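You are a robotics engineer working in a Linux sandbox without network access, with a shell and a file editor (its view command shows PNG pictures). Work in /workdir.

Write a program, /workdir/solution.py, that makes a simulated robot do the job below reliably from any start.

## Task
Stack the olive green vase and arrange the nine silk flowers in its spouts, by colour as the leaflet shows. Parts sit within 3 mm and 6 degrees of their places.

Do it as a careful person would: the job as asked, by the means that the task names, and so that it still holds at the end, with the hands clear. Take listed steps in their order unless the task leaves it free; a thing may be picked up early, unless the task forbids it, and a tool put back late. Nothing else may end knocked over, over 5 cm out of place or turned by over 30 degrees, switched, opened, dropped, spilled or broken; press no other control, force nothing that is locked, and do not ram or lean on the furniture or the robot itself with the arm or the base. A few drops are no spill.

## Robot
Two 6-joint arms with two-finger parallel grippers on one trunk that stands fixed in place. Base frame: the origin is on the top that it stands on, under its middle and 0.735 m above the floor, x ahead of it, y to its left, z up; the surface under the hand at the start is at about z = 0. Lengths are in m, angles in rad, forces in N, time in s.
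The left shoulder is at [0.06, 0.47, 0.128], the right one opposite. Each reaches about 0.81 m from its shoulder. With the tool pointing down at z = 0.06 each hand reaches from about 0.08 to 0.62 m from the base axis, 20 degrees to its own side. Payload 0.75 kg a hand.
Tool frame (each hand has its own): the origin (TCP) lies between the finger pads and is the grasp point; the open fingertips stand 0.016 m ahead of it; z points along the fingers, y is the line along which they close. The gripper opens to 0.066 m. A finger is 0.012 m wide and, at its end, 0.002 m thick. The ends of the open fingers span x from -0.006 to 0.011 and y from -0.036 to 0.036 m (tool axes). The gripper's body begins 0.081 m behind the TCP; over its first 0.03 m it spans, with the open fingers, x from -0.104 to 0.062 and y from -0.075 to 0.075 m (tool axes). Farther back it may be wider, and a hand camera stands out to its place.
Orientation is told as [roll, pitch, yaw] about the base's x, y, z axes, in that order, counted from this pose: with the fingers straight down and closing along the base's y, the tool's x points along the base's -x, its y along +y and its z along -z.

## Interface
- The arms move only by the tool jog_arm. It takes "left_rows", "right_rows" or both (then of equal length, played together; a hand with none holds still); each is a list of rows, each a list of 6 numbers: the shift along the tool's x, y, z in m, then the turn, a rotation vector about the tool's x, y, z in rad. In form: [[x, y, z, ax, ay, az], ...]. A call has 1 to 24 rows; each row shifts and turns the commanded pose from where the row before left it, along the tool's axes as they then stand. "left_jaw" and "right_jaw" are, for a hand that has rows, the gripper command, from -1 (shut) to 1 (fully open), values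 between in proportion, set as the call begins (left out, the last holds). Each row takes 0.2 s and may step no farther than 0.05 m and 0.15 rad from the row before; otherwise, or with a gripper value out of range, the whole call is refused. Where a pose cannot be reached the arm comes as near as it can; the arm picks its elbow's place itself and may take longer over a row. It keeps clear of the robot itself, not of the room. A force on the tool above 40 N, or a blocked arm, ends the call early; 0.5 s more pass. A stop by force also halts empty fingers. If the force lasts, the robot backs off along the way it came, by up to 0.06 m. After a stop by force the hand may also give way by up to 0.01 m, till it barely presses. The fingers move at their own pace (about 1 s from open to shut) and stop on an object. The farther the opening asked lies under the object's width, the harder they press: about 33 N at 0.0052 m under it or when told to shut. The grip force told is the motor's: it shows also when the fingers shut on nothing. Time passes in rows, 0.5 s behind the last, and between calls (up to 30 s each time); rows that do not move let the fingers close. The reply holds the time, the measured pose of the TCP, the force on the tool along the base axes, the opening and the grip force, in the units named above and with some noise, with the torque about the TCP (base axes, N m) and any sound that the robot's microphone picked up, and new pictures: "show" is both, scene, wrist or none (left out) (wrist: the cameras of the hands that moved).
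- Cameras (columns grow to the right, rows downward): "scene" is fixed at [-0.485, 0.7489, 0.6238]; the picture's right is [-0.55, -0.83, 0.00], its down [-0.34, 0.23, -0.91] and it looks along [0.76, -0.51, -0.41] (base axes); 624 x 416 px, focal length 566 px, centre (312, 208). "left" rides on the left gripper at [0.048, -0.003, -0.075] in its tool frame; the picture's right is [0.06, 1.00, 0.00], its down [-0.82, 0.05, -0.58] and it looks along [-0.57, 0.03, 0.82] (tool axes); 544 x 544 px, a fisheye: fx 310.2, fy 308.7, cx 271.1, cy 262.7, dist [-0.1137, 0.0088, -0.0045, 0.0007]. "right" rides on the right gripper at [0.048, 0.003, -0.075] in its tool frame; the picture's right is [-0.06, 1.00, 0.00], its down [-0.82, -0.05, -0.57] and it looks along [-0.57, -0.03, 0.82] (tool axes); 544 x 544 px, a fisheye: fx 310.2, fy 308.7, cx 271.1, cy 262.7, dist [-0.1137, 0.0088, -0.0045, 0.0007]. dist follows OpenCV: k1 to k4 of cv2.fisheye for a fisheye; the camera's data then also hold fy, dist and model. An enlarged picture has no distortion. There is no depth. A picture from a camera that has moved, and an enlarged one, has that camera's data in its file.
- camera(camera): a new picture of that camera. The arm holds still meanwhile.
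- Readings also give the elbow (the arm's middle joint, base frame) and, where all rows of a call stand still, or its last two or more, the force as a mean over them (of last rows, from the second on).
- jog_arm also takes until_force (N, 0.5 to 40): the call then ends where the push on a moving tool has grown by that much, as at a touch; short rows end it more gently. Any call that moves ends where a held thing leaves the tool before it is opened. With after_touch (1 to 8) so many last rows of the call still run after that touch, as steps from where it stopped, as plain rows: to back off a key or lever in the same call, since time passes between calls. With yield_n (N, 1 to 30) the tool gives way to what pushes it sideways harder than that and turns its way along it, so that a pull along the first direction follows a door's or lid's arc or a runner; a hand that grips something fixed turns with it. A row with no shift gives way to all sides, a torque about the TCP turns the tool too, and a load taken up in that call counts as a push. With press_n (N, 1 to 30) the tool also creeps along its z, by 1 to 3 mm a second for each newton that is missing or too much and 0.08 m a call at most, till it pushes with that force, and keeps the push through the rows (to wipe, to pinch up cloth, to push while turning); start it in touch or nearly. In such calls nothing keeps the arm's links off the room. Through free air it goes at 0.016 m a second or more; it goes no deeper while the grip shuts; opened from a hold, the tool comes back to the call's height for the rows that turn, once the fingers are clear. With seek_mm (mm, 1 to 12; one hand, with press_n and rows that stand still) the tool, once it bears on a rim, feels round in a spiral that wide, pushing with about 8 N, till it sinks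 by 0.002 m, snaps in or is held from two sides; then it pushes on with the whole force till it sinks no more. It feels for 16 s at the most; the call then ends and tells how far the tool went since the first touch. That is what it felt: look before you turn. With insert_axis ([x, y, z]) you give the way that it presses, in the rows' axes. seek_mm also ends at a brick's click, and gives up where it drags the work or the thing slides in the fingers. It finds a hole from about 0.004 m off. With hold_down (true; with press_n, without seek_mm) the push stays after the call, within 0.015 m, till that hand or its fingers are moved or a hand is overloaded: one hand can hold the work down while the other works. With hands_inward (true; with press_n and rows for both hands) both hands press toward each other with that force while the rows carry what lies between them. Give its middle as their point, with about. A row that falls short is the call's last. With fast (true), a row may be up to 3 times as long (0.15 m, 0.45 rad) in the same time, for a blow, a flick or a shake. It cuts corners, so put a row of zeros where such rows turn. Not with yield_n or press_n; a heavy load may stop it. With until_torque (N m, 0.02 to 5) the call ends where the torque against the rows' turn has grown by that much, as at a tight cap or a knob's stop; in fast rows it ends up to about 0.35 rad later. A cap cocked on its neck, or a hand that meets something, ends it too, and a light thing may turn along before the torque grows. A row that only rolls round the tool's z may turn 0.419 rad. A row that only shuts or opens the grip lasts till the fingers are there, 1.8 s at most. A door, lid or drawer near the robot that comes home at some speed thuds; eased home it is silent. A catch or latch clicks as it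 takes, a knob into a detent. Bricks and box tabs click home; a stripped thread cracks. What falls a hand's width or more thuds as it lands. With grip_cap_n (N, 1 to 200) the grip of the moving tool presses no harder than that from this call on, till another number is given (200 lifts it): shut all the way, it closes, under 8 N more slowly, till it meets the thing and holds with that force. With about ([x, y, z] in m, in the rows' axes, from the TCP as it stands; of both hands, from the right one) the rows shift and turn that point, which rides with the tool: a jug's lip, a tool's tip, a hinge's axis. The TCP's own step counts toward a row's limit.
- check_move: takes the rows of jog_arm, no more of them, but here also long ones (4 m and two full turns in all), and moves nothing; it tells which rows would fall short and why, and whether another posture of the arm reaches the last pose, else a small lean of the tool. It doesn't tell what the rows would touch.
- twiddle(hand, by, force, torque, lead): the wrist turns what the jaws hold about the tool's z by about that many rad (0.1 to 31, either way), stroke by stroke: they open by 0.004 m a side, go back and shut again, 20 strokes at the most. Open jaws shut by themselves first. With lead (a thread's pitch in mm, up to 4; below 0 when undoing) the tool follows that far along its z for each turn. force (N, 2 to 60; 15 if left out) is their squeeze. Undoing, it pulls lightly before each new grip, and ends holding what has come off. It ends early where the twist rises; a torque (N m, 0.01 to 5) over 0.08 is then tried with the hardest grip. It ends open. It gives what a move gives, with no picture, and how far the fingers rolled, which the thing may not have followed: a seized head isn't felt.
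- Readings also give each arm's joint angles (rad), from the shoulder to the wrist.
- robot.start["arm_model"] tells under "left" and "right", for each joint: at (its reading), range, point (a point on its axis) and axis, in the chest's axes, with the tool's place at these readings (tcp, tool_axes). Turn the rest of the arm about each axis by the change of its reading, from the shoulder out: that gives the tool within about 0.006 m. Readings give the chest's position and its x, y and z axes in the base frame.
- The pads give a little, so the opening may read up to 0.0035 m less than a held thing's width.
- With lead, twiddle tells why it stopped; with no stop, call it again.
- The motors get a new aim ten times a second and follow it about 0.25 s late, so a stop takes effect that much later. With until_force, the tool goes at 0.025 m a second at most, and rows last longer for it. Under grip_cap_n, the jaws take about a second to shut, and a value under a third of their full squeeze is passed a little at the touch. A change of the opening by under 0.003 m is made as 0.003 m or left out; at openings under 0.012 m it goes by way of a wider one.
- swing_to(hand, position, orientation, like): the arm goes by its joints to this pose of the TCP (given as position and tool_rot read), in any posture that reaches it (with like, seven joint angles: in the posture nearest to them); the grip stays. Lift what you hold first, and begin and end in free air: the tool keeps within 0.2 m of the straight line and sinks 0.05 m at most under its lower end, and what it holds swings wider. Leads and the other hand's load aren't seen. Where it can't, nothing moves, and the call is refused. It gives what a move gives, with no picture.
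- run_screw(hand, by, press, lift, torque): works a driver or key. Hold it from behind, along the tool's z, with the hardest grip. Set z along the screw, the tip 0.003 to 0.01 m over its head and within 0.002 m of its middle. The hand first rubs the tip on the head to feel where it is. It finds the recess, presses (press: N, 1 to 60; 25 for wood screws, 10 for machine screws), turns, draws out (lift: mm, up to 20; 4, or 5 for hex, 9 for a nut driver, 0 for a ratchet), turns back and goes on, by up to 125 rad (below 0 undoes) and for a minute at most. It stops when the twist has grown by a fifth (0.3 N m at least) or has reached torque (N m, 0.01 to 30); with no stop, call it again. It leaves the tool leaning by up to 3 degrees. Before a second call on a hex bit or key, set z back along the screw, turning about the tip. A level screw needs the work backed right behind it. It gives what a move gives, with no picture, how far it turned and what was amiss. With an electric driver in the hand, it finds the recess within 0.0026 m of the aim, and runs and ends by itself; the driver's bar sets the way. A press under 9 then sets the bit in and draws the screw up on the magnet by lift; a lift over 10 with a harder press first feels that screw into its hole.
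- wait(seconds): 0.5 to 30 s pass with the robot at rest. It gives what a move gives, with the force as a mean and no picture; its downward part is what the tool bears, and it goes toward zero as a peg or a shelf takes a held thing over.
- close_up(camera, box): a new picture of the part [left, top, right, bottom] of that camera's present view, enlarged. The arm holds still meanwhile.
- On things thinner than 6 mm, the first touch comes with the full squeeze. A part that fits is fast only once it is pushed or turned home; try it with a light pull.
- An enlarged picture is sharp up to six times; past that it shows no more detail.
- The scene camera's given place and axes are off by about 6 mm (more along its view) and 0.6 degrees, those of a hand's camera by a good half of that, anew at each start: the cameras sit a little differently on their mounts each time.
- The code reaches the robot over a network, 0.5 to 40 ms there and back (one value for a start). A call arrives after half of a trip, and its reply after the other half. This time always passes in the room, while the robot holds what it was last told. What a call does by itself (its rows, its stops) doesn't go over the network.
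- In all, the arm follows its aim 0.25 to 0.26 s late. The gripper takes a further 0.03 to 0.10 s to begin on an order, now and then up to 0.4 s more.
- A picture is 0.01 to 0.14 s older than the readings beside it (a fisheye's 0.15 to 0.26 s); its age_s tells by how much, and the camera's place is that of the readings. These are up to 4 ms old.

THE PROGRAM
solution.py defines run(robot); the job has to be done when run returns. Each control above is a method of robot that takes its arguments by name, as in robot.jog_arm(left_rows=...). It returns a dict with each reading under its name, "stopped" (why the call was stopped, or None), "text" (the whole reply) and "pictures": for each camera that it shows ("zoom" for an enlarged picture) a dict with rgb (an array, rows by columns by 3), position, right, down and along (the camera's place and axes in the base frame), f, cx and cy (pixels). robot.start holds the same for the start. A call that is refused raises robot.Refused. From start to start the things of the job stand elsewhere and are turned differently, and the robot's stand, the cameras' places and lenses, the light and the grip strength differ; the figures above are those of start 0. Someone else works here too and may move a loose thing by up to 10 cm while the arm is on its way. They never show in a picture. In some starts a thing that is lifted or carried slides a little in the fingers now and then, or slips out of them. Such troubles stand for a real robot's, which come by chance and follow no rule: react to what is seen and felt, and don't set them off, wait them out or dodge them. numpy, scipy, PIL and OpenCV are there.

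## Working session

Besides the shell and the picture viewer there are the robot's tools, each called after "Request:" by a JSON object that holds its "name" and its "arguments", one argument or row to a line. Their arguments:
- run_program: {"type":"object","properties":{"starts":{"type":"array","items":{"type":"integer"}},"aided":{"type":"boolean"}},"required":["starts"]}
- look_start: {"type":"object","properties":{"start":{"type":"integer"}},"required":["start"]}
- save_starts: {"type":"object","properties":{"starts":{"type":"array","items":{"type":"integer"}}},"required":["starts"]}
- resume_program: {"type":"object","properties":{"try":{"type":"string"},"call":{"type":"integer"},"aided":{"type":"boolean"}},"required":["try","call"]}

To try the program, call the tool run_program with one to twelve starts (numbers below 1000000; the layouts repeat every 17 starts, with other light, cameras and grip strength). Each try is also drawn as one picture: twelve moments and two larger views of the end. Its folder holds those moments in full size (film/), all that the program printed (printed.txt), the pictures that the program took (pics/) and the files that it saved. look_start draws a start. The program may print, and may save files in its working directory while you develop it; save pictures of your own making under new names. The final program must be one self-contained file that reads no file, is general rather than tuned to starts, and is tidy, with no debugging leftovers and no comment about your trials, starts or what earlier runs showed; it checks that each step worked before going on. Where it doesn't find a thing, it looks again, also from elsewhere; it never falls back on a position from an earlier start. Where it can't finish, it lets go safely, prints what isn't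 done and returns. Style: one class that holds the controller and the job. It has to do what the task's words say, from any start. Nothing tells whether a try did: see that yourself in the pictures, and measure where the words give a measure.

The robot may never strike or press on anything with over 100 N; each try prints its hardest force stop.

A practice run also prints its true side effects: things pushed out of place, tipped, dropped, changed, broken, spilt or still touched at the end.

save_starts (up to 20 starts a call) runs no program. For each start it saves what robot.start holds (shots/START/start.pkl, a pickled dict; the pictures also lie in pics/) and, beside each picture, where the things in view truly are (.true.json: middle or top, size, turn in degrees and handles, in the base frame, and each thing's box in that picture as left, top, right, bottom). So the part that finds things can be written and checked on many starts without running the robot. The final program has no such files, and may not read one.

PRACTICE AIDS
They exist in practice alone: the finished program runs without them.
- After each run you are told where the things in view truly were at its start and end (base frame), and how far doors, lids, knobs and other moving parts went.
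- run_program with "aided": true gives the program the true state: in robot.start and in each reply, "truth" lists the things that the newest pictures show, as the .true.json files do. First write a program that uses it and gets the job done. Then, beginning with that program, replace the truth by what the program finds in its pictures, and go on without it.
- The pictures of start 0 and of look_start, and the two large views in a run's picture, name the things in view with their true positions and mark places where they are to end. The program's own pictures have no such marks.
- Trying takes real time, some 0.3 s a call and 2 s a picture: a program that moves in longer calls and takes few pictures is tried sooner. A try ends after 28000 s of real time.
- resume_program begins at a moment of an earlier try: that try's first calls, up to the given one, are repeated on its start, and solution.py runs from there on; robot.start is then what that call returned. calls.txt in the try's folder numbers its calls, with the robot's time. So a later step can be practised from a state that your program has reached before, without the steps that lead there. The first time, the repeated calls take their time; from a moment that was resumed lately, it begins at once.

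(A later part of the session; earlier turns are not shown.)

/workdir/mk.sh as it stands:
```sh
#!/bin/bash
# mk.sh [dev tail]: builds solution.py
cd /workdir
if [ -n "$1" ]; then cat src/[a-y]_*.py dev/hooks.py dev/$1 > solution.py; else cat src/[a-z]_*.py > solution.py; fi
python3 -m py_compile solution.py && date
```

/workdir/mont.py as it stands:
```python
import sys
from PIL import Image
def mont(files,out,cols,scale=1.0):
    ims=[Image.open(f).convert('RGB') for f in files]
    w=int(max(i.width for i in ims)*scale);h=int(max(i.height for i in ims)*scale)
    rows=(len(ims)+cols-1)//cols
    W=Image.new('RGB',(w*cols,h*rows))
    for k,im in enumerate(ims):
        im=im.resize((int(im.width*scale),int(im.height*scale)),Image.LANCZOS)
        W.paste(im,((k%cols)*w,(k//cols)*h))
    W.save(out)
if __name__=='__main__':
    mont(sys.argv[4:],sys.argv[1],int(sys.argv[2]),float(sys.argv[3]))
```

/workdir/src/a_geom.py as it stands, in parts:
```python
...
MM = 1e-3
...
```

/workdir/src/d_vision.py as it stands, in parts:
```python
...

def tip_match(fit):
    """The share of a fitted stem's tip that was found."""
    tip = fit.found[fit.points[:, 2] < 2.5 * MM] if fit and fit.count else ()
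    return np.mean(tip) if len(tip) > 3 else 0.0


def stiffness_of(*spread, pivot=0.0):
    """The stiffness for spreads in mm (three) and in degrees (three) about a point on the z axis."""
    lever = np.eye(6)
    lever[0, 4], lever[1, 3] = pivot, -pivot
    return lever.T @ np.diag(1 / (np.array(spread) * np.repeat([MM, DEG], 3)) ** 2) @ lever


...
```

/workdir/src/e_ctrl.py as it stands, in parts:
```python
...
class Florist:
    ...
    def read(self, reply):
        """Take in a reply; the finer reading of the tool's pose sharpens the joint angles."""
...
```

```bash
cd /workdir && cat dev/hooks.py dev/t5.py dev/p11.py dev/ck.py dev/off.py; ls runs | tail -30
```

```text
# ======== development hooks (not part of the final program)
import pickle, time, os
np.set_printoptions(precision=1, suppress=True, linewidth=220)
LOG = open('log.txt', 'w')
T0 = time.time()
CALLS = [0]
VIEWS = []; LOADS = []; TRUTHS = []
SENDS = []
VERBOSE = False
def log(*a):
    print('%4d %4.0fs' % (CALLS[0], time.time() - T0), *a, file=LOG, flush=True)
class Spy:
    def __init__(s, r): s._r = r; s.start = r.start; s.Refused = r.Refused; s.last = r.start; s.truth = None
    def __getattr__(s, n):
        f = getattr(s._r, n)
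        def call(**k):
            CALLS[0] += 1
            r = f(**k)
            if 'time' in r: s.last = r
            if r.get('truth') and r.get('pictures'):
                s.truth = r['truth']; TRUTHS.append((CALLS[0], r['truth']))
            if r.get('stopped'): log('STOPPED', n, r['stopped'])
            return r
        return call
_track = track
def track(view, body, frame, stiffness, screens=(), *a, **k):
    fit = _track(view, body, frame, stiffness, screens, *a, **k)
    if hasattr(view, 'fits'): view.fits.append((body, frame, fit.frame, fit.match, fit.count, screens, stiffness))
    return fit
def flush_views():
    os.makedirs('v', exist_ok=True)
    for v in VIEWS:
        im = (255 * (v.rgb[..., ::-1] / 255.) ** 0.7).astype(np.uint8).copy()
        best = {}
        for f in v.fits:
            key = (len(f[0].points), tuple(np.round(f[2][:3, 3] / 0.05)))
            if key not in best or f[3] > best[key][3]: best[key] = f
        for k, (body, f0, f1, m, n, screens, _) in enumerate(best.values()):
            e = outline(v.lens, body, f1, screens)
            px, _ = on_picture(v.lens, e, f1)
            for p, g in zip(px, e.green): im[int(round(p[1])), int(round(p[0]))] = (255, 0, 255) if g else (255, 255, 0)
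            if len(px): cv2.putText(im, '%.2f' % m, tuple(np.clip(px.mean(0), 12, 500).astype(int)), 0, 0.45, (0, 255, 255), 1)
        cv2.putText(im, '%d %s' % (v.call, v.arm.name if v.arm else 'scene'), (4, 14), 0, 0.5, (0, 255, 255), 1)
        cv2.imwrite('v/%04d.jpg' % v.call, im, [cv2.IMWRITE_JPEG_QUALITY, 92])
        pickle.dump(dict(rgb=cv2.imencode('.png', v.rgb)[1], lens=v.lens, camera=v.camera, opening=v.opening, arm=v.arm and v.arm.name, mount=v.arm and v.arm.mount,
                         fits=[(len(f[0].points),) + f[1:5] + f[6:] for f in v.fits]), open('v/%04d.pkl' % v.call, 'wb'))
    VIEWS.clear()
def flush_all():
    flush_views(); pickle.dump(SENDS, open('sends.pkl', 'wb')); pickle.dump(TRUTHS, open('truths.pkl', 'wb'))
class Dev(Florist):
    def look(self, *a, **k):
        flush_views()
        v = super().look(*a, **k); v.fits = []; v.call = CALLS[0]; VIEWS.append(v)
        return v
    def follow(self, arm, postures, **k):
        q0 = self.posture(arm)
        super().follow(arm, postures, **k)
        e = twist_between(tool_at(arm.chain, postures[-1]), self.tool(arm))
        if VERBOSE: log('  move', arm.name[0], len(postures), 'd%.0f' % (length(tool_at(arm.chain, q0)[:3, 3] - self.tool(arm)[:3, 3]) * 1e3), 'err', e[:3] * 1e3, 'dq', np.round((postures[-1] - q0) * 1e3).astype(int), 'qerr', np.round((self.posture(arm) - postures[-1]) * 1e3).astype(int), 'o%.1f' % (arm.opening * 1e3))
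    def send(self, arm, commands, *a, **k):
        try: super().send(arm, commands, *a, **k)
        finally:
            L = self.robot.last
            SENDS.append(dict(call=CALLS[0], arm=arm.name, command=arm.command.copy(), angles=arm.angles.copy(), F=L[arm.name + '_wrist_force'], M=L[arm.name + '_torque'], commands=np.array(commands), bias=np.copy(arm.bias), chain=arm.chain, t=L['time'], opening=arm.opening, text=L.get('text', '') if 'sound' in L.get('text', '') else ''))
    def sight_vase(self, arm, *a):
        try: return super().sight_vase(arm, *a)
        finally:
            if arm.load: log('  SIGHT', show(inverse(self.base.frame @ arm.load.seat) @ self.tool(arm) @ arm.load.frame), last_matches(), truth(self, arm.load))
    def lower(self, arm, *a):
        r = super().lower(arm, *a); log('  LOWERED', r, self.foot(arm) * 1e3, 'err', arm.load.error * 1e3, 'F', self.robot.last[arm.name + '_wrist_force']); return r
    def locate(self, arm, thing, *a):
        try: super().locate(arm, thing, *a)
        finally: log('  LOCATE', show(thing.frame), last_matches())
    def fit_load(self, view):
        L = view.arm.load; g = L.given; first = not hasattr(L, 'logged'); L.logged = 1
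        def text(F): return 'pad %s lean %.1f side %.1f' % ((carry(F, UP * L.pivot) - PAD) * 1e3, np.arccos(-F[2, 2]) / DEG, F[1, 2] / DEG)
        try: super().fit_load(view)
        finally:
            LOADS.append(text(L.frame))
            log('  LOAD' if g is L.given else '  SLID', text(g), '->', LOADS[-1], last_matches(), 'o%.1f' % (view.arm.opening * 1e3))
    def choose(self, step):
        c = super().choose(step)
        if c: log('CHOSE', step, c[2].name, c[0].colour, 'slot', c[0].seat[:3, 3] * 1e3, 'thing', c[1].frame[:3, 3] * 1e3)
        return c
    def check(self, arm, slot):
        r = None
        try: r = super().check(arm, slot); return r
        finally: log('  CHECK', r is not None and show(r), last_matches(), truth(self, at=carry(self.base.frame @ slot.seat, UP * slot.part.middle)))
    def checkpoint(self):
        p = Pk(open('ck%d.pkl' % CALLS[0], 'wb')); p.dump({k: v for k, v in self.__dict__.items() if k != 'robot'}); log('CHECKPOINT')
PARTS = dict(BASE=BASE, TIER=TIER, NECK=NECK, FLOWER=FLOWER, FH=FLOWER_HOLDER, NH=NECK_HOLDER)
class Pk(pickle.Pickler):
    def persistent_id(s, o): return next((k for k, v in PARTS.items() if v is o), None)
class Up(pickle.Unpickler):
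    def persistent_load(s, k): return PARTS[k]
def resume(robot, run, call):
    f = Dev.__new__(Dev); f.robot = Spy(robot); f.__dict__.update(Up(open('/workdir/runs/%s/ck%d.pkl' % (run, call), 'rb')).load()); CALLS[0] = call
    return f
def last_matches(n=3):
    best = {}
    for f in VIEWS[-1].fits if VIEWS else ():
        if f[3] >= best.get(len(f[0].points), (0,))[0]: best[len(f[0].points)] = f[3:5]
    return ' '.join('%.2f/%d' % b for b in best.values())
TRUTH0 = {}
def truth(f, load=None, at=None):
    if load: at = carry([f.tool(a) for a in f.arms if a.load is load][0] @ load.frame, UP * load.part.middle)
    t = f.robot.truth
    if not t: return ''
    t = t['things'] if isinstance(t, dict) else t
    return ' | '.join('%s %s z%s y%.0f t%s' % (x['name'][-4:], (np.array(x['centre']) * 1e3).round().astype(int).tolist(), [round(1e3 * z) for z in x['foot_top_z']], x['yaw'], x.get('tilt')) for x in t
                      if x['name'] not in ('leaflet', 'flower kit board') and np.hypot(x['centre'][0] - .252, x['centre'][1] + .028) < 0.15
                      and (at is None or x['name'] == 'spouted vase' or length(np.array(x['centre']) - at) < 0.028))
def show(f):
    return '%s yaw %.1f tilt %.1f' % ((f[:3, 3] * 1e3).round(1), yaw_of(f) / DEG, np.arccos(min(1, f[2, 2])) / DEG)
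def run(robot):
    f = Dev(Spy(robot))
    try:
        f.calibrate(); log('CAL', show(f.base.frame), [a.offset / DEG for a in f.arms], [round(a.mount_match, 2) for a in f.arms])
        f.survey(); log('SURVEY', [(t.colour or t.part.name, (t.frame[:2, 3] * 1e3).round().astype(int).tolist()) for t in f.things()])
        f.slots = f.make_slots()
        for step in (2, 3, 4, 5, 5, 5, 5, 6, 6, 6, 6):
            f.checkpoint()
            f.fill(step)
        f.make_room()
        log('DONE')
    except f.Setback as e:
        log('SETBACK', e); print('SETBACK', e); f.checkpoint()
        for a in f.arms: f.look(a)
        f.robot.camera(camera='scene')
    except Exception:
        import traceback; log(traceback.format_exc()); print('CRASH')
    finally:
        flush_all()
# stem-end detector on saved views: statistics of the found end
exec(open('/workdir/dev/ck.py').read())
import re
ends = []
for run in sys.argv[1:]:
    lines = open('runs/%s/log.txt' % run).read().split('\n'); step = 0; row = []
    for line in lines:
        if 'CHOSE' in line: step = int(line.split()[3]); n = 0
        if step >= 4 and ('SIGHT' in line or (' LOAD ' in line and n == 0)) and n < 2:
            n += 1; v = load('runs/%s/v/%04d.pkl' % (run, int(line.split()[0])))
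            guess = v.tool @ inverse(FLOWER.grasps[0]) ; best = None
            fr = [f for f in v.d['fits'] if f[0] == len(FLOWER.shape.points)]
            if n == 1: held = inverse(v.tool) @ v.camera @ min(fr, key=lambda f: length(carry(v.d['mount'] @ f[1], UP * .062) - PAD))[1]
            out = []
            for slide in (0, 6, -6):
                fit, sl = find_tip(v, v.tool @ lifted(held, slide * MM), .062, [(fingers(v.opening, True), v.tool)])
                out.append(round(sl * 1e3))
                if not slide: m = tip_match(fit)
            row.append('%.1f:%d/%d/%d' % (m, *out))
    print(run, ' '.join(row))
exec(open('/workdir/dev/off.py').read())
import time
PARTS = dict(BASE=BASE, TIER=TIER, NECK=NECK, FLOWER=FLOWER, FH=FLOWER_HOLDER, NH=NECK_HOLDER)
class Up(pickle.Unpickler):
    def persistent_load(s, k): return PARTS[k]
def ck(run, call):
    f = Florist.__new__(Florist); f.__dict__.update(Up(open('/workdir/runs/%s/ck%d.pkl' % (run, call), 'rb')).load()); return f
def show(f): return '%s yaw %.1f tilt %.1f' % ((f[:3, 3] * 1e3).round(1), yaw_of(f) / DEG, np.arccos(min(1, f[2, 2])) / DEG)
# offline harness
import glob, pickle, sys, os
src = ''.join(open(f).read() for f in sorted(glob.glob('/workdir/src/[a-y]_*.py')))
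exec(compile(src, 'all_src', 'exec'))
np.set_printoptions(precision=1, suppress=True, linewidth=200)
TRUE = [('white',.158,.269),('white',.251,.289),('white',.458,-.301),('white',.458,-.205),('yellow',.281,.198),('yellow',.362,-.229),('orange',.344,.309),('orange',.373,.218),('orange',.292,-.336)]
def load(p):
    d = pickle.load(open(p, 'rb'))
    rgb = cv2.imdecode(d['rgb'], 1)
    pic = dict(rgb=rgb, f=1, cx=0, cy=0, right=[1,0,0], down=[0,1,0], along=[0,0,1], position=[0,0,0])
    v = view_of(pic); v.lens = d['lens']; v.camera = d['camera']; v.opening = d['opening']; v.d = d; v.name = os.path.basename(p)[:-4]
    v.tool = v.camera @ inverse(d['mount']) if d['arm'] else None
    return v
def draw(v, items, scale=1, gamma=0.7):
    im = (255 * (v.rgb[..., ::-1] / 255.) ** gamma).astype(np.uint8)
    im = cv2.resize(im, None, fx=scale, fy=scale, interpolation=cv2.INTER_CUBIC)
    for body, frame, screens in items:
        e = outline(v.lens, body, frame, screens)
        px, _ = on_picture(v.lens, e, frame)
        for p, g in zip((px + .5) * scale - .5, e.green): im[int(round(p[1])), int(round(p[0]))] = (255, 0, 255) if g else (255, 255, 0)
    return im
011_start3
012_start3
013_start3
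014_start3
015_start3
016_start3
016_start6
017_start6
018_start3
019_start3
020_start3
021_start3
022_start20
022_start21
022_start22
022_start23
023_start24
023_start25
023_start26
023_start27
023_start28
023_start29
024_start21
024_start3
024_start30
024_start31
024_start32
024_start33
025_start21
025_start3
```

```bash
cd /workdir && python3 - <<'E'
import re
p='src/d_vision.py'; s=open(p).read()
old=s[s.index('def tip_match'):s.index('def stiffness_of')]
new='''def tip_match(fit):
    """The share of a fitted stem's tip that was found, or of the sides next to it if that is less."""
    if not fit or not fit.count:
        return 0.0
    zones = [fit.found[np.abs(fit.points[:, 2] - middle * MM) < half * MM]
             for middle, half in ((0, 2.5), (7.5, 5))]
    return min(found.mean() if len(found) > 3 else 0.0 for found in zones)


'''
s=s.replace(old,new); open(p,'w').write(s)
E
time python3 dev/p11.py 023_start24 023_start25 023_start26 023_start27 023_start28 023_start29 025_start21 025_start3
```

```text
023_start24 1.0:0/-6/6 1.0:0/-6/6 1.0:0/-3/6 1.0:0/-3/6 1.0:0/-3/6 0.8:0/-6/6 1.0:0/-3/6 1.0:0/-6/6 1.0:0/-3/6 1.0:0/-6/6 1.0:0/-3/6 1.0:0/-6/6 1.0:0/-6/6 1.0:0/-3/6 1.0:0/-3/6 1.0:0/-3/6 1.0:0/-6/6 1.0:0/-6/6
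023_start25 1.0:0/-6/6 1.0:0/-6/6 1.0:0/-6/6 1.0:0/-6/6 1.0:0/-6/6 1.0:0/-6/6 1.0:0/-3/6 1.0:0/-6/6 1.0:0/-6/3 1.0:0/-6/6 1.0:0/-6/6 1.0:0/-6/6 1.0:0/-3/6 1.0:0/-6/6 1.0:0/-3/6 1.0:3/-3/9 1.0:0/-6/6 1.0:0/-6/6
023_start26 1.0:0/-6/6 1.0:0/-6/3 1.0:0/-6/6 1.0:0/-6/6 1.0:0/-6/6 0.5:0/0/0 1.0:0/-3/6 1.0:0/-3/6 1.0:0/-6/6 0.8:0/-6/6 1.0:0/-6/6 1.0:0/-6/6 1.0:0/-6/6 1.0:0/-6/6 1.0:0/-6/6 1.0:0/-6/6 1.0:0/-6/6 1.0:0/-6/6
023_start27 1.0:0/-6/6 1.0:0/-6/6 1.0:0/-6/6 1.0:0/-6/6 1.0:0/-6/6 0.6:0/0/0 1.0:0/-6/6 1.0:0/-6/6 1.0:0/-6/6 1.0:0/-6/6 0.9:0/-6/6 1.0:0/0/6 1.0:0/-6/6 0.9:0/-6/6 1.0:0/-6/3 1.0:0/-6/6 1.0:0/-3/6 1.0:0/-3/6
023_start28 1.0:0/-6/6 1.0:0/-6/6 1.0:3/-3/9 1.0:3/-3/9 1.0:0/-6/6 0.7:0/0/0 1.0:0/-6/6 1.0:0/-6/6 1.0:0/-6/6 1.0:3/-3/9 1.0:0/-6/6 1.0:0/-6/6 1.0:0/-6/6 0.6:0/0/0 1.0:0/-3/6 1.0:3/-3/9 1.0:0/-6/3 1.0:0/-6/6
023_start29 1.0:0/-6/3 1.0:-3/-9/3 1.0:0/-6/6 1.0:0/-6/6 1.0:0/-3/6 0.5:0/0/0 1.0:0/-6/6 0.9:0/-6/6 1.0:0/-3/6 1.0:0/-6/6 1.0:0/-6/6 0.5:0/0/0 1.0:0/-6/6 0.5:0/0/0 1.0:0/-6/6 1.0:0/-6/6
025_start21 1.0:0/-6/6 1.0:0/-6/6 1.0:0/-6/6 1.0:0/-6/6 1.0:0/-6/6 1.0:0/-6/6 1.0:0/-3/6 0.5:0/0/0 1.0:0/-3/6 1.0:0/-3/6 1.0:0/-6/6 1.0:0/-6/6 1.0:0/-6/6 1.0:0/-6/6
025_start3 1.0:0/-3/6 1.0:0/-3/6 1.0:0/-3/6 1.0:0/-3/6 1.0:0/-3/6 1.0:0/-3/6 1.0:0/-6/6 0.6:0/0/0 1.0:0/-3/6 1.0:0/0/6 1.0:0/-6/6 1.0:0/-6/6 1.0:0/-6/6 0.9:0/-6/6 1.0:0/-6/6 1.0:0/-6/6 1.0:0/-6/6 0.9:0/-6/6
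real	0m23.702s
user	0m23.704s
sys	0m0.140s
```

```bash
cd /workdir && ./mk.sh t5.py
```

```text
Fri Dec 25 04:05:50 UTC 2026
```

Request:
{"name": "run_program", "arguments": {
  "starts": [34,35],
  "aided": true
}}

```text
start 34: the program ran to its end; ended at 761 s after 559 calls; force stops 0; side effects: none; picture: runs/026_start34/film.png
truly, at the start (base frame, m): vase tier middle [0.186, 0.137, 0.057], turned -78.0 degrees; vase neck middle [0.254, -0.206, 0.047], turned -78.0 degrees; silk marigold middle [0.344, 0.309, 0.067], turned -78.0 degrees; silk marigold middle [0.362, -0.229, 0.067], turned -78.0 degrees; silk marigold middle [0.292, -0.336, 0.067], turned -78.0 degrees; silk marigold middle [0.281, 0.198, 0.067], turned -78.0 degrees; silk daisy middle [0.458, -0.301, 0.067], turned -78.0 degrees; silk daisy middle [0.158, 0.269, 0.067], turned -78.0 degrees; silk daisy middle [0.251, 0.289, 0.067], turned -78.0 degrees; silk daisy middle [0.458, -0.205, 0.067], turned -78.0 degrees; silk marigold middle [0.373, 0.218, 0.067], turned -78.0 degrees; spouted vase middle [0.252, -0.028, 0.059], turned -78.0 degrees; flower kit board middle [0.335, -0.01, 0.02], turned -78.0 degrees; leaflet middle [0.552, 0.488, 0.133], turned -85.0 degrees
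truly, at the end (base frame, m): vase tier middle [0.253, -0.027, 0.115], turned -78.0 degrees; vase neck middle [0.253, -0.026, 0.161], turned -47.0 degrees; silk marigold middle [0.25, -0.026, 0.221], turned -48.0 degrees; silk marigold middle [0.2, -0.108, 0.121], turned -52.0 degrees; silk marigold middle [0.333, -0.079, 0.12], turned -131.0 degrees; silk marigold middle [0.304, 0.053, 0.121], turned -176.0 degrees; silk daisy middle [0.3, -0.058, 0.179], turned -108.0 degrees; silk daisy middle [0.284, 0.021, 0.179], turned 175.0 degrees; silk daisy middle [0.205, 0.004, 0.179], turned -110.0 degrees; silk daisy middle [0.222, -0.074, 0.179], turned -174.0 degrees; silk marigold middle [0.172, 0.024, 0.12], turned -78.0 degrees; spouted vase middle [0.252, -0.028, 0.059], turned -78.0 degrees; leaflet middle [0.552, 0.488, 0.133], turned -85.0 degrees; colour fan deck middle [0.25, -0.625, 0.009], turned -4.0 degrees; flower kit board middle [0.335, -0.01, 0.02], turned -78.0 degrees

start 35: the program ran to its end; ended at 741 s after 539 calls; force stops 0; side effects: none; picture: runs/026_start35/film.png
truly, at the start (base frame, m): vase tier middle [0.186, 0.137, 0.057], turned -78.0 degrees; vase neck middle [0.254, -0.206, 0.047], turned -78.0 degrees; silk marigold middle [0.344, 0.309, 0.067], turned -78.0 degrees; silk marigold middle [0.362, -0.229, 0.067], turned -78.0 degrees; silk marigold middle [0.292, -0.336, 0.067], turned -78.0 degrees; silk marigold middle [0.281, 0.198, 0.067], turned -78.0 degrees; silk daisy middle [0.458, -0.301, 0.067], turned -78.0 degrees; silk daisy middle [0.158, 0.269, 0.067], turned -78.0 degrees; silk daisy middle [0.251, 0.289, 0.067], turned -78.0 degrees; silk daisy middle [0.458, -0.205, 0.067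], turned -78.0 degrees; silk marigold middle [0.373, 0.218, 0.067], turned -78.0 degrees; spouted vase middle [0.252, -0.028, 0.059], turned -78.0 degrees; flower kit board middle [0.335, -0.01, 0.02], turned -78.0 degrees; leaflet middle [0.589, 0.444, 0.133], turned -87.0 degrees
truly, at the end (base frame, m): vase tier middle [0.253, -0.027, 0.115], turned -79.0 degrees; vase neck middle [0.252, -0.028, 0.161], turned -34.0 degrees; silk marigold middle [0.252, -0.026, 0.221], turned -109.0 degrees; silk marigold middle [0.2, -0.108, 0.121], turned -53.0 degrees; silk marigold middle [0.333, -0.079, 0.121], turned -134.0 degrees; silk marigold middle [0.304, 0.053, 0.121], turned -175.0 degrees; silk daisy middle [0.3, -0.058, 0.179], turned -106.0 degrees; silk daisy middle [0.284, 0.02, 0.179], turned -64.0 degrees; silk daisy middle [0.205, 0.004, 0.179], turned -93.0 degrees; silk daisy middle [0.221, -0.074, 0.179], turned 177.0 degrees; silk marigold middle [0.172, 0.025, 0.12], turned -132.0 degrees; spouted vase middle [0.252, -0.028, 0.059], turned -78.0 degrees; colour fan deck middle [0.25, -0.625, 0.009], turned -4.0 degrees; leaflet middle [0.589, 0.444, 0.133], turned -87.0 degrees; flower kit board middle [0.335, -0.01, 0.02], turned -78.0 degrees
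```

```bash
cd /workdir; cut -c1-210 runs/026_start34/log.txt | head -150
```

```text
  34   53s CAL [251.8 -28.9  10. ] yaw 11.9 tilt 0.0 [array([-1.6, -0.2,  0.3,  5.4, -0.7, -1.9]), array([ 0.2,  0.3,  0. , -0.3, -0.3, -3.4])] [np.float64(0.89), np.float64(0.92)]
  55   91s SURVEY [('vase base', [252, -29]), ('vase tier', [187, 136]), ('vase neck', [255, -205]), ('orange', [372, 218]), ('orange', [344, 309]), ('yellow', [280, 199]), ('white', [455, -208]), ('white', [45
  55   91s CHECKPOINT
  55   91s CHOSE 2 left None slot [ 0.   0.  57.7] thing [187.2 136.2  10. ]
  57   95s   LOCATE [187.1 134.5  11.6] yaw 12.0 tilt 0.8 0.79/358
  59   96s   LOCATE [187.3 134.7  11.5] yaw 12.1 tilt 0.7 0.75/451
  64  100s   LOCATE [187.3 135.   11.7] yaw 12.2 tilt 0.4 0.73/333
  70  107s   LOAD pad [-0.8 -0.6 -0.2] lean 10.4 side -0.1 -> pad [-0.9  0.9 -0.6] lean 11.4 side 0.9 0.78/356 o31.1
  73  116s   SIGHT [-1.3 -0.6 38.5] yaw -0.3 tilt 0.4 0.92/126 tier [251, -26, 155] z[107, 203] y-78 t0 | vase [252, -28, 59] z[10, 109] y-78 t0
  73  116s   LOAD pad [-0.8 -0.6 -0.2] lean 10.4 side -0.1 -> pad [-1.2  0.9  0.8] lean 11.3 side 1.2 0.92/126 0.88/165 o31.1
  79  125s   SIGHT [-1.  -0.6 19.8] yaw -0.1 tilt 0.2 0.93/169 tier [252, -25, 138] z[90, 185] y-78 t0 | vase [252, -28, 59] z[10, 109] y-78 t0
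  84  130s   SIGHT [-1.2 -0.5 17. ] yaw 0.2 tilt 0.4 0.93/168 tier [251, -25, 135] z[87, 182] y-78 t0 | vase [252, -28, 59] z[10, 109] y-78 t0
  89  135s   SIGHT [ 0.3  0.1 17.8] yaw 0.2 tilt 0.1 0.91/134 tier [252, -27, 135] z[88, 183] y-78 t0 | vase [252, -28, 59] z[10, 109] y-78 t0
  96  144s   LOWERED True [ 2.2  0.2 -2.4] err [0. 0. 0.] F [0.8, -2.5, 9.3]
 103  150s   CHECK [ 0.5 -0.5 -0.6] yaw -0.4 tilt 0.5 0.94/367 0.85/363 tier [252, -28, 115] z[68, 163] y-78 t0 | vase [252, -28, 59] z[10, 109] y-78 t0
 103  150s CHECKPOINT
 103  150s CHOSE 3 right None slot [  0.    0.  114.1] thing [ 255.2 -205.2   10. ]
 107  158s   LOCATE [ 253.9 -206.     8.9] yaw 12.2 tilt 0.3 0.75/246
 110  160s   LOCATE [ 254.  -206.3    9. ] yaw 12.2 tilt 0.4 0.71/323
 115  163s   LOCATE [ 254.  -205.6    8.5] yaw 12.2 tilt 0.4 0.72/328
 122  171s   LOAD pad [-0.2 -0.1 -0.2] lean 14.1 side 0.3 -> pad [ 0.7 -0.2  4.9] lean 14.2 side 0.4 0.80/247 o16.2
 125  178s   SIGHT [-0.9 -0.2 41.3] yaw -0.5 tilt 0.9 0.80/567 neck [252, -30, 205] z[168, 242] y-48 t1 | vase [252, -28, 59] z[10, 109] y-78 t0
 125  179s   LOAD pad [-0.2 -0.1 -0.2] lean 14.1 side 0.3 -> pad [ 0.2 -0.3  7.9] lean 14.3 side 0.8 0.80/567 0.79/102 o16.2
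 128  183s   SIGHT [ 1.1 -0.5 20.9] yaw -0.1 tilt 0.2 0.78/744 neck [253, -30, 186] z[149, 224] y-47 t1 | vase [252, -28, 59] z[10, 109] y-78 t0
 133  190s   SIGHT [-0.9  0.8 19.4] yaw 0.3 tilt 0.3 0.77/743 neck [251, -31, 186] z[148, 223] y-47 t1 | vase [252, -28, 59] z[10, 109] y-78 t0
 138  196s   SIGHT [-0.8  1.2 20.8] yaw 0.0 tilt 0.0 0.78/756 neck [251, -32, 187] z[150, 225] y-47 t1 | vase [252, -28, 59] z[10, 109] y-78 t0
 141  200s   SIGHT [-0.   0.3 20.2] yaw 0.1 tilt 0.2 0.77/741 neck [252, -31, 187] z[149, 224] y-47 t1 | vase [252, -28, 59] z[10, 109] y-78 t0
 149  208s   LOWERED True [ 3.2  0.1 -5.1] err [0. 0. 0.] F [2.8, 5.4, 13.7]
 155  213s   CHECK [-0.2 -0.2 -0.9] yaw -0.1 tilt 0.7 0.79/698 0.82/107 neck [252, -29, 161] z[124, 198] y-47 t0 | vase [252, -28, 59] z[10, 109] y-78 t0
 155  213s CHECKPOINT
 155  213s CHOSE 4 left orange slot [  0.    0.  153.1] thing [343.9 309.1  10. ]
 160  223s   LOCATE [343.4 307.5   9.1] yaw 11.9 tilt 0.1 0.94/180
 162  224s   LOCATE [343.5 307.3   8.9] yaw 11.8 tilt 0.3 0.94/237
 166  227s   LOCATE [344.3 306.8   9. ] yaw 12.8 tilt 0.3 0.92/234
 175  236s   LOAD pad [0.2 1.1 0.4] lean 58.2 side -0.2 -> pad [0.1 1.1 0.6] lean 58.1 side -0.2 1.00/243 o4.9
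 179  251s   SIGHT [ 0.5  1.3 63.9] yaw -0.1 tilt 0.8 0.86/85 gold [251, -27, 286] z[229, 344] y-49 t1 | vase [252, -28, 59] z[10, 109] y-78 t0
 179  251s   LOAD pad [0.2 1.1 0.4] lean 58.2 side -0.2 -> pad [0.3 0.8 0.5] lean 58.2 side -0.5 0.86/85 1.00/186 o5.0
 185  258s   SIGHT [-0.7 -0.3 41.1] yaw -0.5 tilt 0.3 0.81/208 gold [250, -28, 263] z[206, 320] y-49 t0 | vase [252, -28, 59] z[10, 109] y-78 t0
 196  269s   LOWERED True [ 3.  -0.4 -0.8] err [0. 0. 0.] F [0.0, -2.1, 8.3]
 202  274s   CHECK [ 0.3  0.2 -1.2] yaw -0.0 tilt 1.9 0.79/474 1.00/43 gold [250, -29, 221] z[162, 280] y-49 t3 | vase [252, -28, 59] z[10, 109] y-78 t0
 202  274s CHECKPOINT
 202  276s CHOSE 5 right white slot [ 21.4 -21.4 116.7] thing [ 456.2 -303.4   10. ]
 207  287s   LOCATE [ 456.9 -301.     6.1] yaw 12.4 tilt 0.5 0.95/160
 210  289s   LOCATE [ 457.1 -300.7    6.6] yaw 12.7 tilt 0.6 0.95/207
 214  292s   LOCATE [ 457.8 -300.2    6.9] yaw 12.5 tilt 0.5 0.94/208
 222  299s   LOAD pad [-0.4  0.1 -0.5] lean 58.1 side 0.1 -> pad [-1.1 -0.2 -0.7] lean 57.9 side 0.1 1.00/248 o4.5
 225  306s   SIGHT [-1.7  0.3 69.7] yaw 0.4 tilt 0.7 0.88/274 aisy [319, -75, 243] z[179, 306] y-104 t23 | vase [252, -28, 59] z[10, 109] y-78 t0
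 225  306s   LOAD pad [-0.4  0.1 -0.5] lean 58.1 side 0.1 -> pad [-1.2 -0.1 -0.7] lean 57.9 side 0.3 0.88/274 0.97/158 o4.5
 229  311s   SIGHT [ 0.5  0.8 39.9] yaw 0.2 tilt 0.2 0.81/406 aisy [310, -67, 216] z[153, 279] y-104 t24 | vase [252, -28, 59] z[10, 109] y-78 t0
 240  324s   LOWERED True [0.8 0.2 0.6] err [0. 0. 0.] F [2.0, -1.9, 8.8]
 246  329s   CHECK [-1.1  0.  -0.1] yaw 0.0 tilt 3.4 0.88/616 1.00/39 aisy [299, -59, 179] z[116, 242] y-106 t27 | vase [252, -28, 59] z[10, 109] y-78 t0
 246  329s CHECKPOINT
 246  330s CHOSE 5 left white slot [-21.4  21.4 116.7] thing [251.1 288.8  10. ]
 251  341s   LOCATE [253.  287.5   8.8] yaw 11.6 tilt 0.3 0.96/179
 253  343s   LOCATE [253.  287.5   8.6] yaw 11.5 tilt 0.3 0.96/235
 257  346s   LOCATE [253.3 287.4   8.5] yaw 11.5 tilt 0.3 0.94/234
 266  355s   LOAD pad [ 0.   0.2 -0.1] lean 58.4 side -0.2 -> pad [-0.3  0.8 -0.3] lean 58.3 side -0.2 1.00/242 o4.9
 269  364s   SIGHT [ 0.8 -3.3 65.7] yaw 1.4 tilt 1.2 0.82/387 aisy [180, 19, 239] z[175, 302] y-104 t25 | vase [252, -28, 59] z[10, 109] y-78 t0
 269  364s   LOAD pad [ 0.   0.2 -0.1] lean 58.4 side -0.2 -> pad [-0.4  0.8 -0.3] lean 58.3 side -0.2 0.82/387 0.86/119 o4.9
 273  370s   SIGHT [-0.2 -0.8 41.3] yaw -0.0 tilt 0.3 0.85/462 aisy [193, 13, 217] z[154, 280] y-105 t25 | vase [252, -28, 59] z[10, 109] y-78 t0
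 284  383s   LOWERED True [ 1.2  1.1 -0.1] err [0. 0. 0.] F [-0.8, 3.1, 5.8]
 290  390s   CHECK [-0.9 -0.   0.2] yaw 0.0 tilt 2.7 0.74/720 1.00/39 aisy [206, 3, 179] z[116, 243] y-107 t27 | vase [252, -28, 59] z[10, 109] y-78 t0
 290  390s CHECKPOINT
 290  390s CHOSE 5 left white slot [ 21.4  21.4 116.7] thing [155.6 268.4  10. ]
 294  401s   LOCATE [155.5 264.7   8.8] yaw 11.8 tilt 0.3 0.96/186
 297  403s   LOCATE [155.2 264.8   9.1] yaw 11.2 tilt 0.3 0.92/239
 301  406s   LOCATE [155.9 264.9   9. ] yaw 11.4 tilt 0.4 0.94/236
 310  415s   LOAD pad [-0.2  0.3  0.2] lean 57.7 side 0.2 -> pad [-0.4  0.8  0.1] lean 57.6 side -0.2 1.00/243 o4.9
 314  429s   SIGHT [ 1.8  1.4 68.8] yaw 0.7 tilt 1.1 0.90/298 aisy [298, 41, 242] z[178, 306] y174 t24 | vase [252, -28, 59] z[10, 109] y-78 t0
 314  429s   LOAD pad [-0.2  0.3  0.2] lean 57.7 side 0.2 -> pad [0.1 1.  0.2] lean 57.8 side -0.4 0.90/298 0.99/168 o4.9
 318  434s   SIGHT [ 0.4 -0.6 41.2] yaw 0.2 tilt 0.1 0.83/350 aisy [292, 33, 217] z[153, 281] y173 t24 | vase [252, -28, 59] z[10, 109] y-78 t0
 330  451s   LOWERED True [1.3 1.1 0. ] err [0. 0. 0.] F [1.7, 4.8, 7.2]
 336  457s   CHECK [-1.2 -0.2  0.2] yaw -0.0 tilt 4.2 0.83/558 1.00/43 aisy [284, 19, 179] z[115, 243] y173 t28 | vase [252, -28, 59] z[10, 109] y-78 t0
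 336  457s CHECKPOINT
 336  457s CHOSE 5 right white slot [-21.4 -21.4 116.7] thing [ 455.5 -207.8   10. ]
 341  470s   LOCATE [ 456.7 -202.9    7. ] yaw 12.8 tilt 0.2 0.97/176
 344  472s   LOCATE [ 456.9 -203.1    7.1] yaw 12.9 tilt 0.1 0.97/240
 348  475s   LOCATE [ 457.  -202.5    7.1] yaw 12.9 tilt 0.1 0.94/236
 356  483s   LOAD pad [0.5 0.  0.2] lean 58.2 side -0.1 -> pad [-0.6 -0.2 -0.1] lean 57.9 side 0.1 1.00/247 o5.2
 360  498s   SIGHT [-0.2  0.1 64.5] yaw -0.2 tilt 0.7 0.79/286 aisy [205, -95, 238] z[174, 303] y-176 t25 | vase [252, -28, 59] z[10, 109] y-78 t0
 360  498s   SLID pad [0.5 0.  0.2] lean 58.2 side -0.1 -> pad [-1.  -0.2 -0.9] lean 58.5 side 0.1 0.79/286 0.94/169 o5.2
 364  504s   SIGHT [-0.4 -0.2 40.7] yaw -0.4 tilt 0.9 0.73/411 aisy [213, -87, 216] z[151, 281] y-176 t25 | vase [252, -28, 59] z[10, 109] y-78 t0
 375  518s   LOWERED True [0.9 1.3 0.2] err [0. 0. 0.] F [-4.2, -6.2, 9.2]
 381  523s   CHECK [-1.4 -0.1  0.1] yaw -0.0 tilt 3.7 0.77/584 1.00/39 aisy [223, -75, 179] z[115, 244] y-174 t27 | vase [252, -28, 59] z[10, 109] y-78 t0
 381  523s CHECKPOINT
 381  525s CHOSE 6 left orange slot [-41.7  41.7  65.2] thing [371.9 217.6  10. ]
 386  537s   LOCATE [372.9 216.2   8.8] yaw 11.7 tilt 0.3 0.95/182
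 389  539s   LOCATE [372.7 216.2   8.7] yaw 11.6 tilt 0.6 0.92/237
 393  542s   LOCATE [373.5 216.1   8.6] yaw 12.5 tilt 0.7 0.98/235
 402  550s   LOAD pad [-1.3  0.2  0.4] lean 57.7 side -0.1 -> pad [-1.7  0.8  0.3] lean 57.5 side -0.3 1.00/242 o4.9
 406  564s   SIGHT [-2.1  1.1 64. ] yaw -0.9 tilt 1.7 0.75/415 gold [140, 49, 173] z[109, 237] y-80 t37 | vase [252, -28, 59] z[10, 109] y-78 t0
 406  564s   LOAD pad [-1.3  0.2  0.4] lean 57.7 side -0.1 -> pad [-1.7  1.   0.2] lean 57.6 side -0.5 0.75/415 0.98/169 o4.9
 410  568s   SIGHT [-0.4 -0.3 40.4] yaw -0.1 tilt 0.1 0.75/457 gold [152, 39, 154] z[90, 219] y-80 t36 | vase [252, -28, 59] z[10, 109] y-78 t0
 422  579s   LOWERED True [ 2.3 -0.9 -1.7] err [0. 0. 0.] F [-5.3, 9.2, 9.4]
 428  585s   CHECK [-1.1  0.2  0.2] yaw -0.0 tilt 4.2 0.79/525 1.00/43 gold [172, 25, 121] z[57, 184] y-80 t40 | vase [252, -28, 59] z[10, 109] y-78 t0
 428  585s CHECKPOINT
 428  586s CHOSE 6 left yellow slot [41.7 41.7 65.2] thing [280.3 198.5  10. ]
 431  592s   LOCATE [278.5 193.1   9.2] yaw 12.0 tilt 0.5 0.99/159
 434  594s   LOCATE [278.  192.8   9. ] yaw 12.2 tilt 0.4 0.98/206
 438  596s   LOCATE [277.9 192.8   8.8] yaw 12.1 tilt 0.3 0.96/207
 447  603s   LOAD pad [0.2 0.6 0.7] lean 58.1 side -0.0 -> pad [0.2 0.7 0.7] lean 58.1 side -0.3 1.00/243 o4.9
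 451  615s   SIGHT [ 1.7 -2.9 67.1] yaw -0.3 tilt 0.2 0.84/465 gold [322, 83, 178] z[114, 242] y-169 t36 | vase [252, -28, 59] z[10, 109] y-78 t0
 451  615s   LOAD pad [0.2 0.6 0.7] lean 58.1 side -0.0 -> pad [0.4 0.8 0.8] lean 58.1 side -0.2 0.84/465 1.00/164 o5.0
 455  619s   SIGHT [-0.5  0.5 40. ] yaw 0.2 tilt 0.5 0.82/527 gold [315, 72, 154] z[90, 218] y-169 t35 | vase [252, -28, 59] z[10, 109] y-78 t0
 466  631s   LOWERED True [ 2.3  0.8 -0.8] err [0. 0. 0.] F [-2.0, 7.8, 6.0]
 472  635s   CHECK [-1.1 -0.1  0.2] yaw 0.1 tilt 4.1 0.82/547 1.00/42 gold [305, 52, 121] z[57, 184] y-175 t40 | vase [252, -28, 59] z[10, 109] y-78 t0
 472  635s CHECKPOINT
 472  636s CHOSE 6 right yellow slot [-41.7 -41.7  65.2] thing [ 359.7 -231.5   10. ]
 477  647s   LOCATE [ 360.9 -230.2    7. ] yaw 13.3 tilt 0.5 0.84/187
 479  649s   LOCATE [ 361.1 -230.     7.1] yaw 13.3 tilt 0.5 0.85/239
 483  651s   LOCATE [ 361.2 -229.6    7.4] yaw 13.2 tilt 0.5 0.89/235
 491  659s   LOAD pad [ 0.4 -0.3 -0.4] lean 58.1 side -0.0 -> pad [ 0.6 -0.1 -0.2] lean 58.1 side 0.1 1.00/248 o5.2
 493  665s   SIGHT [ 0.3  1.4 64.2] yaw -0.4 tilt 1.1 0.79/580 gold [180, -140, 175] z[112, 239] y-59 t37 | vase [252, -28, 59] z[10, 109] y-78 t0
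 493  665s   LOAD pad [ 0.4 -0.3 -0.4] lean 58.1 side -0.0 -> pad [ 0.4  0.1 -0.3] lean 58.0 side 0.4 0.79/580 0.88/123 o5.2
 499  671s   SIGHT [ 0.3 -0.8 40.3] yaw 0.1 tilt 0.4 0.83/684 gold [190, -126, 157] z[94, 221] y-59 t36 | vase [252, -28, 59] z[10, 109] y-78 t0
 510  686s   LOWERED True [ 1.3 -0.2 -2. ] err [0. 0. 0.] F [-12.2, -10.5, 7.8]
 516  692s   CHECK [-1.2  0.   1. ] yaw 0.0 tilt 4.3 0.82/662 0.98/44 gold [200, -108, 121] z[59, 183] y-52 t40 | vase [252, -28, 59] z[10, 109] y-78 t0
 516  692s CHECKPOINT
 516  693s CHOSE 6 right orange slot [ 41.7 -41.7  65.2] thing [ 291.8 -338.6   10. ]
 519  697s   LOCATE [ 291.8 -336.9    7.5] yaw 13.1 tilt 0.5 0.96/186
 522  700s   LOCATE [ 292.1 -337.1    7.7] yaw 13.0 tilt 0.5 0.94/244
 526  702s   LOCATE [ 292.3 -336.4    7.8] yaw 13.0 tilt 0.4 0.93/243
 534  710s   LOAD pad [0.1 0.6 0.5] lean 57.9 side -0.1 -> pad [ 0.2 -0.1  0.6] lean 57.9 side 0.2 1.00/248 o5.0
 536  715s   SIGHT [-2.3 -0.1 65. ] yaw 0.3 tilt 0.7 0.79/538 gold [362, -101, 176] z[115, 237] y-131 t36 | vase [252, -28, 59] z[10, 109] y-78 t0
 536  715s   LOAD pad [0.1 0.6 0.5] lean 57.9 side -0.1 -> pad [ 0.1 -0.   0.6] lean 57.9 side 0.2 0.79/538 1.00/123 o4.9
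 540  719s   SIGHT [-0.2 -0.2 40. ] yaw -0.1 tilt 0.1 0.84/534 gold [351, -91, 155] z[94, 216] y-131 t36 | vase [252, -28, 59] z[10, 109] y-78 t0
 551  732s   LOWERED True [ 1.3 -0.2 -1. ] err [0. 0. 0.] F [3.8, -1.7, 7.4]
 557  736s   CHECK [-1.2  0.1  1.4] yaw -0.1 tilt 4.2 0.84/599 0.93/46 gold [333, -79, 120] z[60, 181] y-131 t40 | vase [252, -28, 59] z[10, 109] y-78 t0
 559  740s DONE
```

View /workdir/runs/026_start34/film.png

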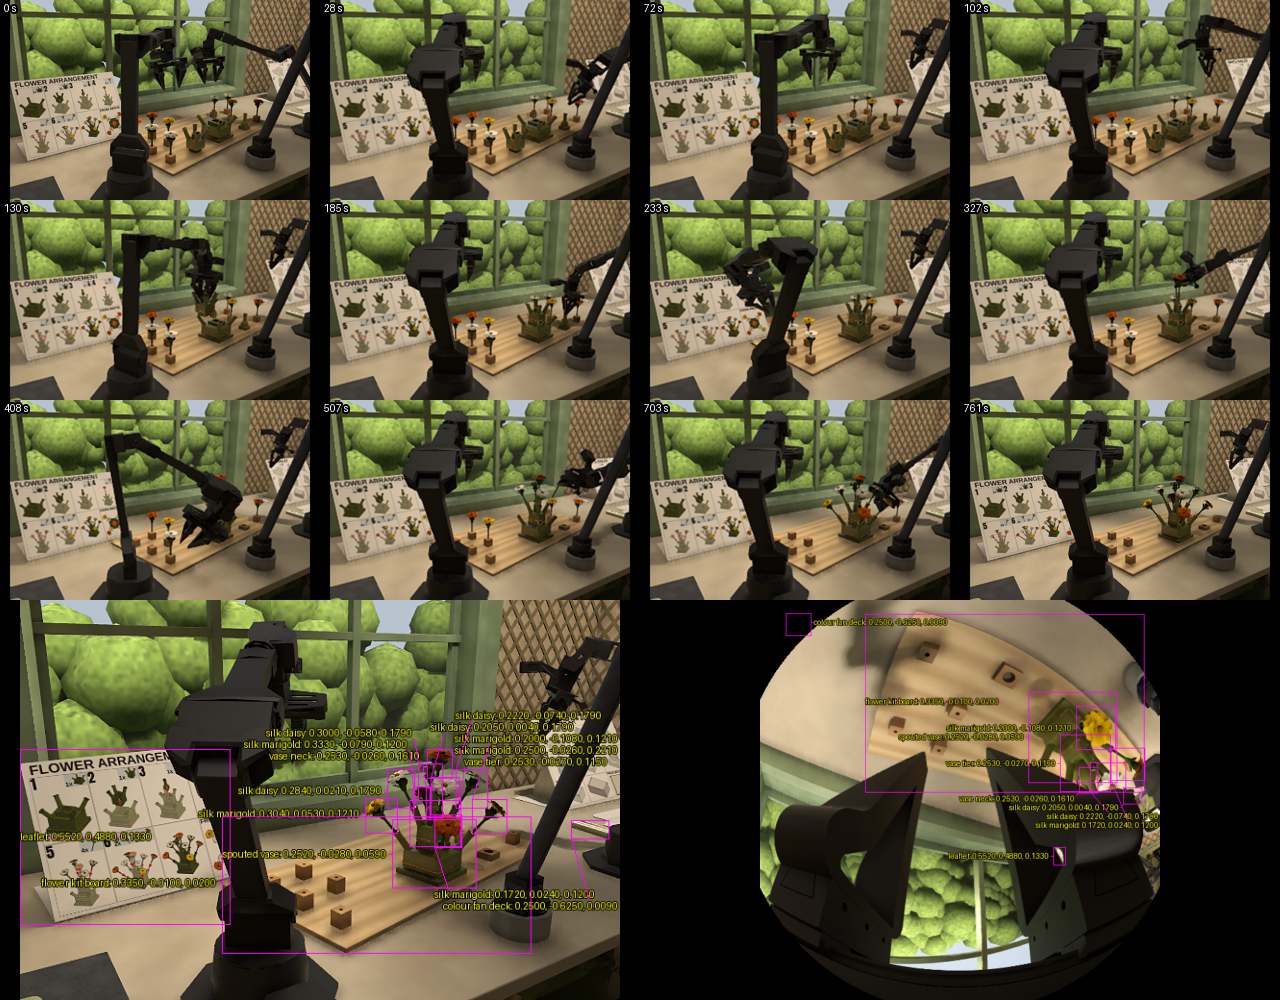

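```bash
cd /workdir && tail -n1 runs/025_start3/log.txt runs/023_start24/log.txt runs/026_start35/log.txt; grep -A12 "CHOSE 3" runs/026_start35/log.txt | cut -c1-200; grep -h LOWERED runs/026_start35/log.txt; nproc; python3 mont.py /tmp/m.png 3 0.8 runs/026_start34/v/0115.jpg runs/026_start34/v/0122.jpg runs/026_start34/v/0125.jpg runs/026_start35/v/01[12]*.jpg
```

```text
==> runs/025_start3/log.txt <==
 552  782s DONE

==> runs/023_start24/log.txt <==
 532  667s DONE

==> runs/026_start35/log.txt <==
 539  731s DONE
  90  141s CHOSE 3 right None slot [  0.    0.  114.1] thing [ 254.5 -206.8   10. ]
  94  149s   LOCATE [ 253.1 -206.1    9.4] yaw 12.4 tilt 0.4 0.84/244
  96  151s   LOCATE [ 253.7 -206.3    9.2] yaw 12.5 tilt 0.5 0.82/323
 103  155s   LOCATE [ 253.9 -205.8    9.4] yaw 12.4 tilt 0.4 0.80/330
 110  162s   LOAD pad [-1.1  0.  -0.9] lean 13.8 side 0.1 -> pad [-1.  -0.  -2.3] lean 14.0 side 0.2 0.89/264 o15.9
 113  169s   SIGHT [-2.6  2.3 41.4] yaw -0.5 tilt 0.8 0.86/595 neck [251, -31, 205] z[167, 242] y-33 t0 | vase [252, -28, 59] z[10, 109] y-78 t0
 113  169s   LOAD pad [-1.1  0.  -0.9] lean 13.8 side 0.1 -> pad [-1.   0.  -2.6] lean 13.9 side 0.2 0.86/595 0.81/108 o15.9
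 119  175s   SIGHT [-1.1  1.6 19.8] yaw -0.1 tilt 0.3 0.79/682 neck [252, -29, 182] z[145, 219] y-32 t1 | vase [252, -28, 59] z[10, 109] y-78 t0
 122  180s   SIGHT [ 0.  -0.2 19.2] yaw -0.0 tilt 0.2 0.76/696 neck [253, -28, 182] z[145, 219] y-32 t1 | vase [252, -28, 59] z[10, 109] y-78 t0
 128  189s   LOWERED True [ 0.6 -0.2 -1.5] err [0. 0. 0.] F [0.6, 0.9, 7.8]
 134  195s   CHECK [0.5 0.  1.8] yaw -0.0 tilt 1.6 0.83/839 0.89/126 neck [253, -28, 161] z[124, 198] y-33 t0 | vase [252, -28, 59] z[10, 109] y-78 t0
 134  195s CHECKPOINT
 134  196s CHOSE 4 left orange slot [  0.    0.  153.1] thing [340.4 308.5  10. ]
  83  135s   LOWERED True [ 0.8  0.4 -0.8] err [0. 0. 0.] F [1.2, -2.7, 11.2]
 128  189s   LOWERED True [ 0.6 -0.2 -1.5] err [0. 0. 0.] F [0.6, 0.9, 7.8]
 174  252s   LOWERED True [ 2.  -0.2 -1. ] err [0. 0. 0.] F [1.8, 1.2, 8.1]
 221  312s   LOWERED True [ 1.2 -0.3  1.7] err [0. 0. 0.] F [2.0, -3.8, 7.8]
 265  374s   LOWERED True [0.9 1.5 0.1] err [0. 0. 0.] F [-1.9, 2.9, 6.6]
 307  430s   LOWERED True [0.5 1.7 1.2] err [0. 0. 0.] F [0.6, 7.8, 8.2]
 353  502s   LOWERED True [ 1.3  2.1 -1.6] err [0. 0. 0.] F [-1.1, -8.6, 5.6]
 397  561s   LOWERED True [ 2.6  1.4 -0.6] err [0. 0. 0.] F [-6.9, 9.0, 5.6]
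 442  618s   LOWERED True [ 2.4  1.3 -1.4] err [0. 0. 0.] F [2.2, 2.3, 6.6]
 488  674s   LOWERED True [ 1.3 -1.5 -1. ] err [0. 0. 0.] F [-8.9, -13.0, 11.1]
 531  723s   LOWERED True [ 3.  -1.1 -0.3] err [0. 0. 0.] F [4.1, -2.7, 9.5]
2
```

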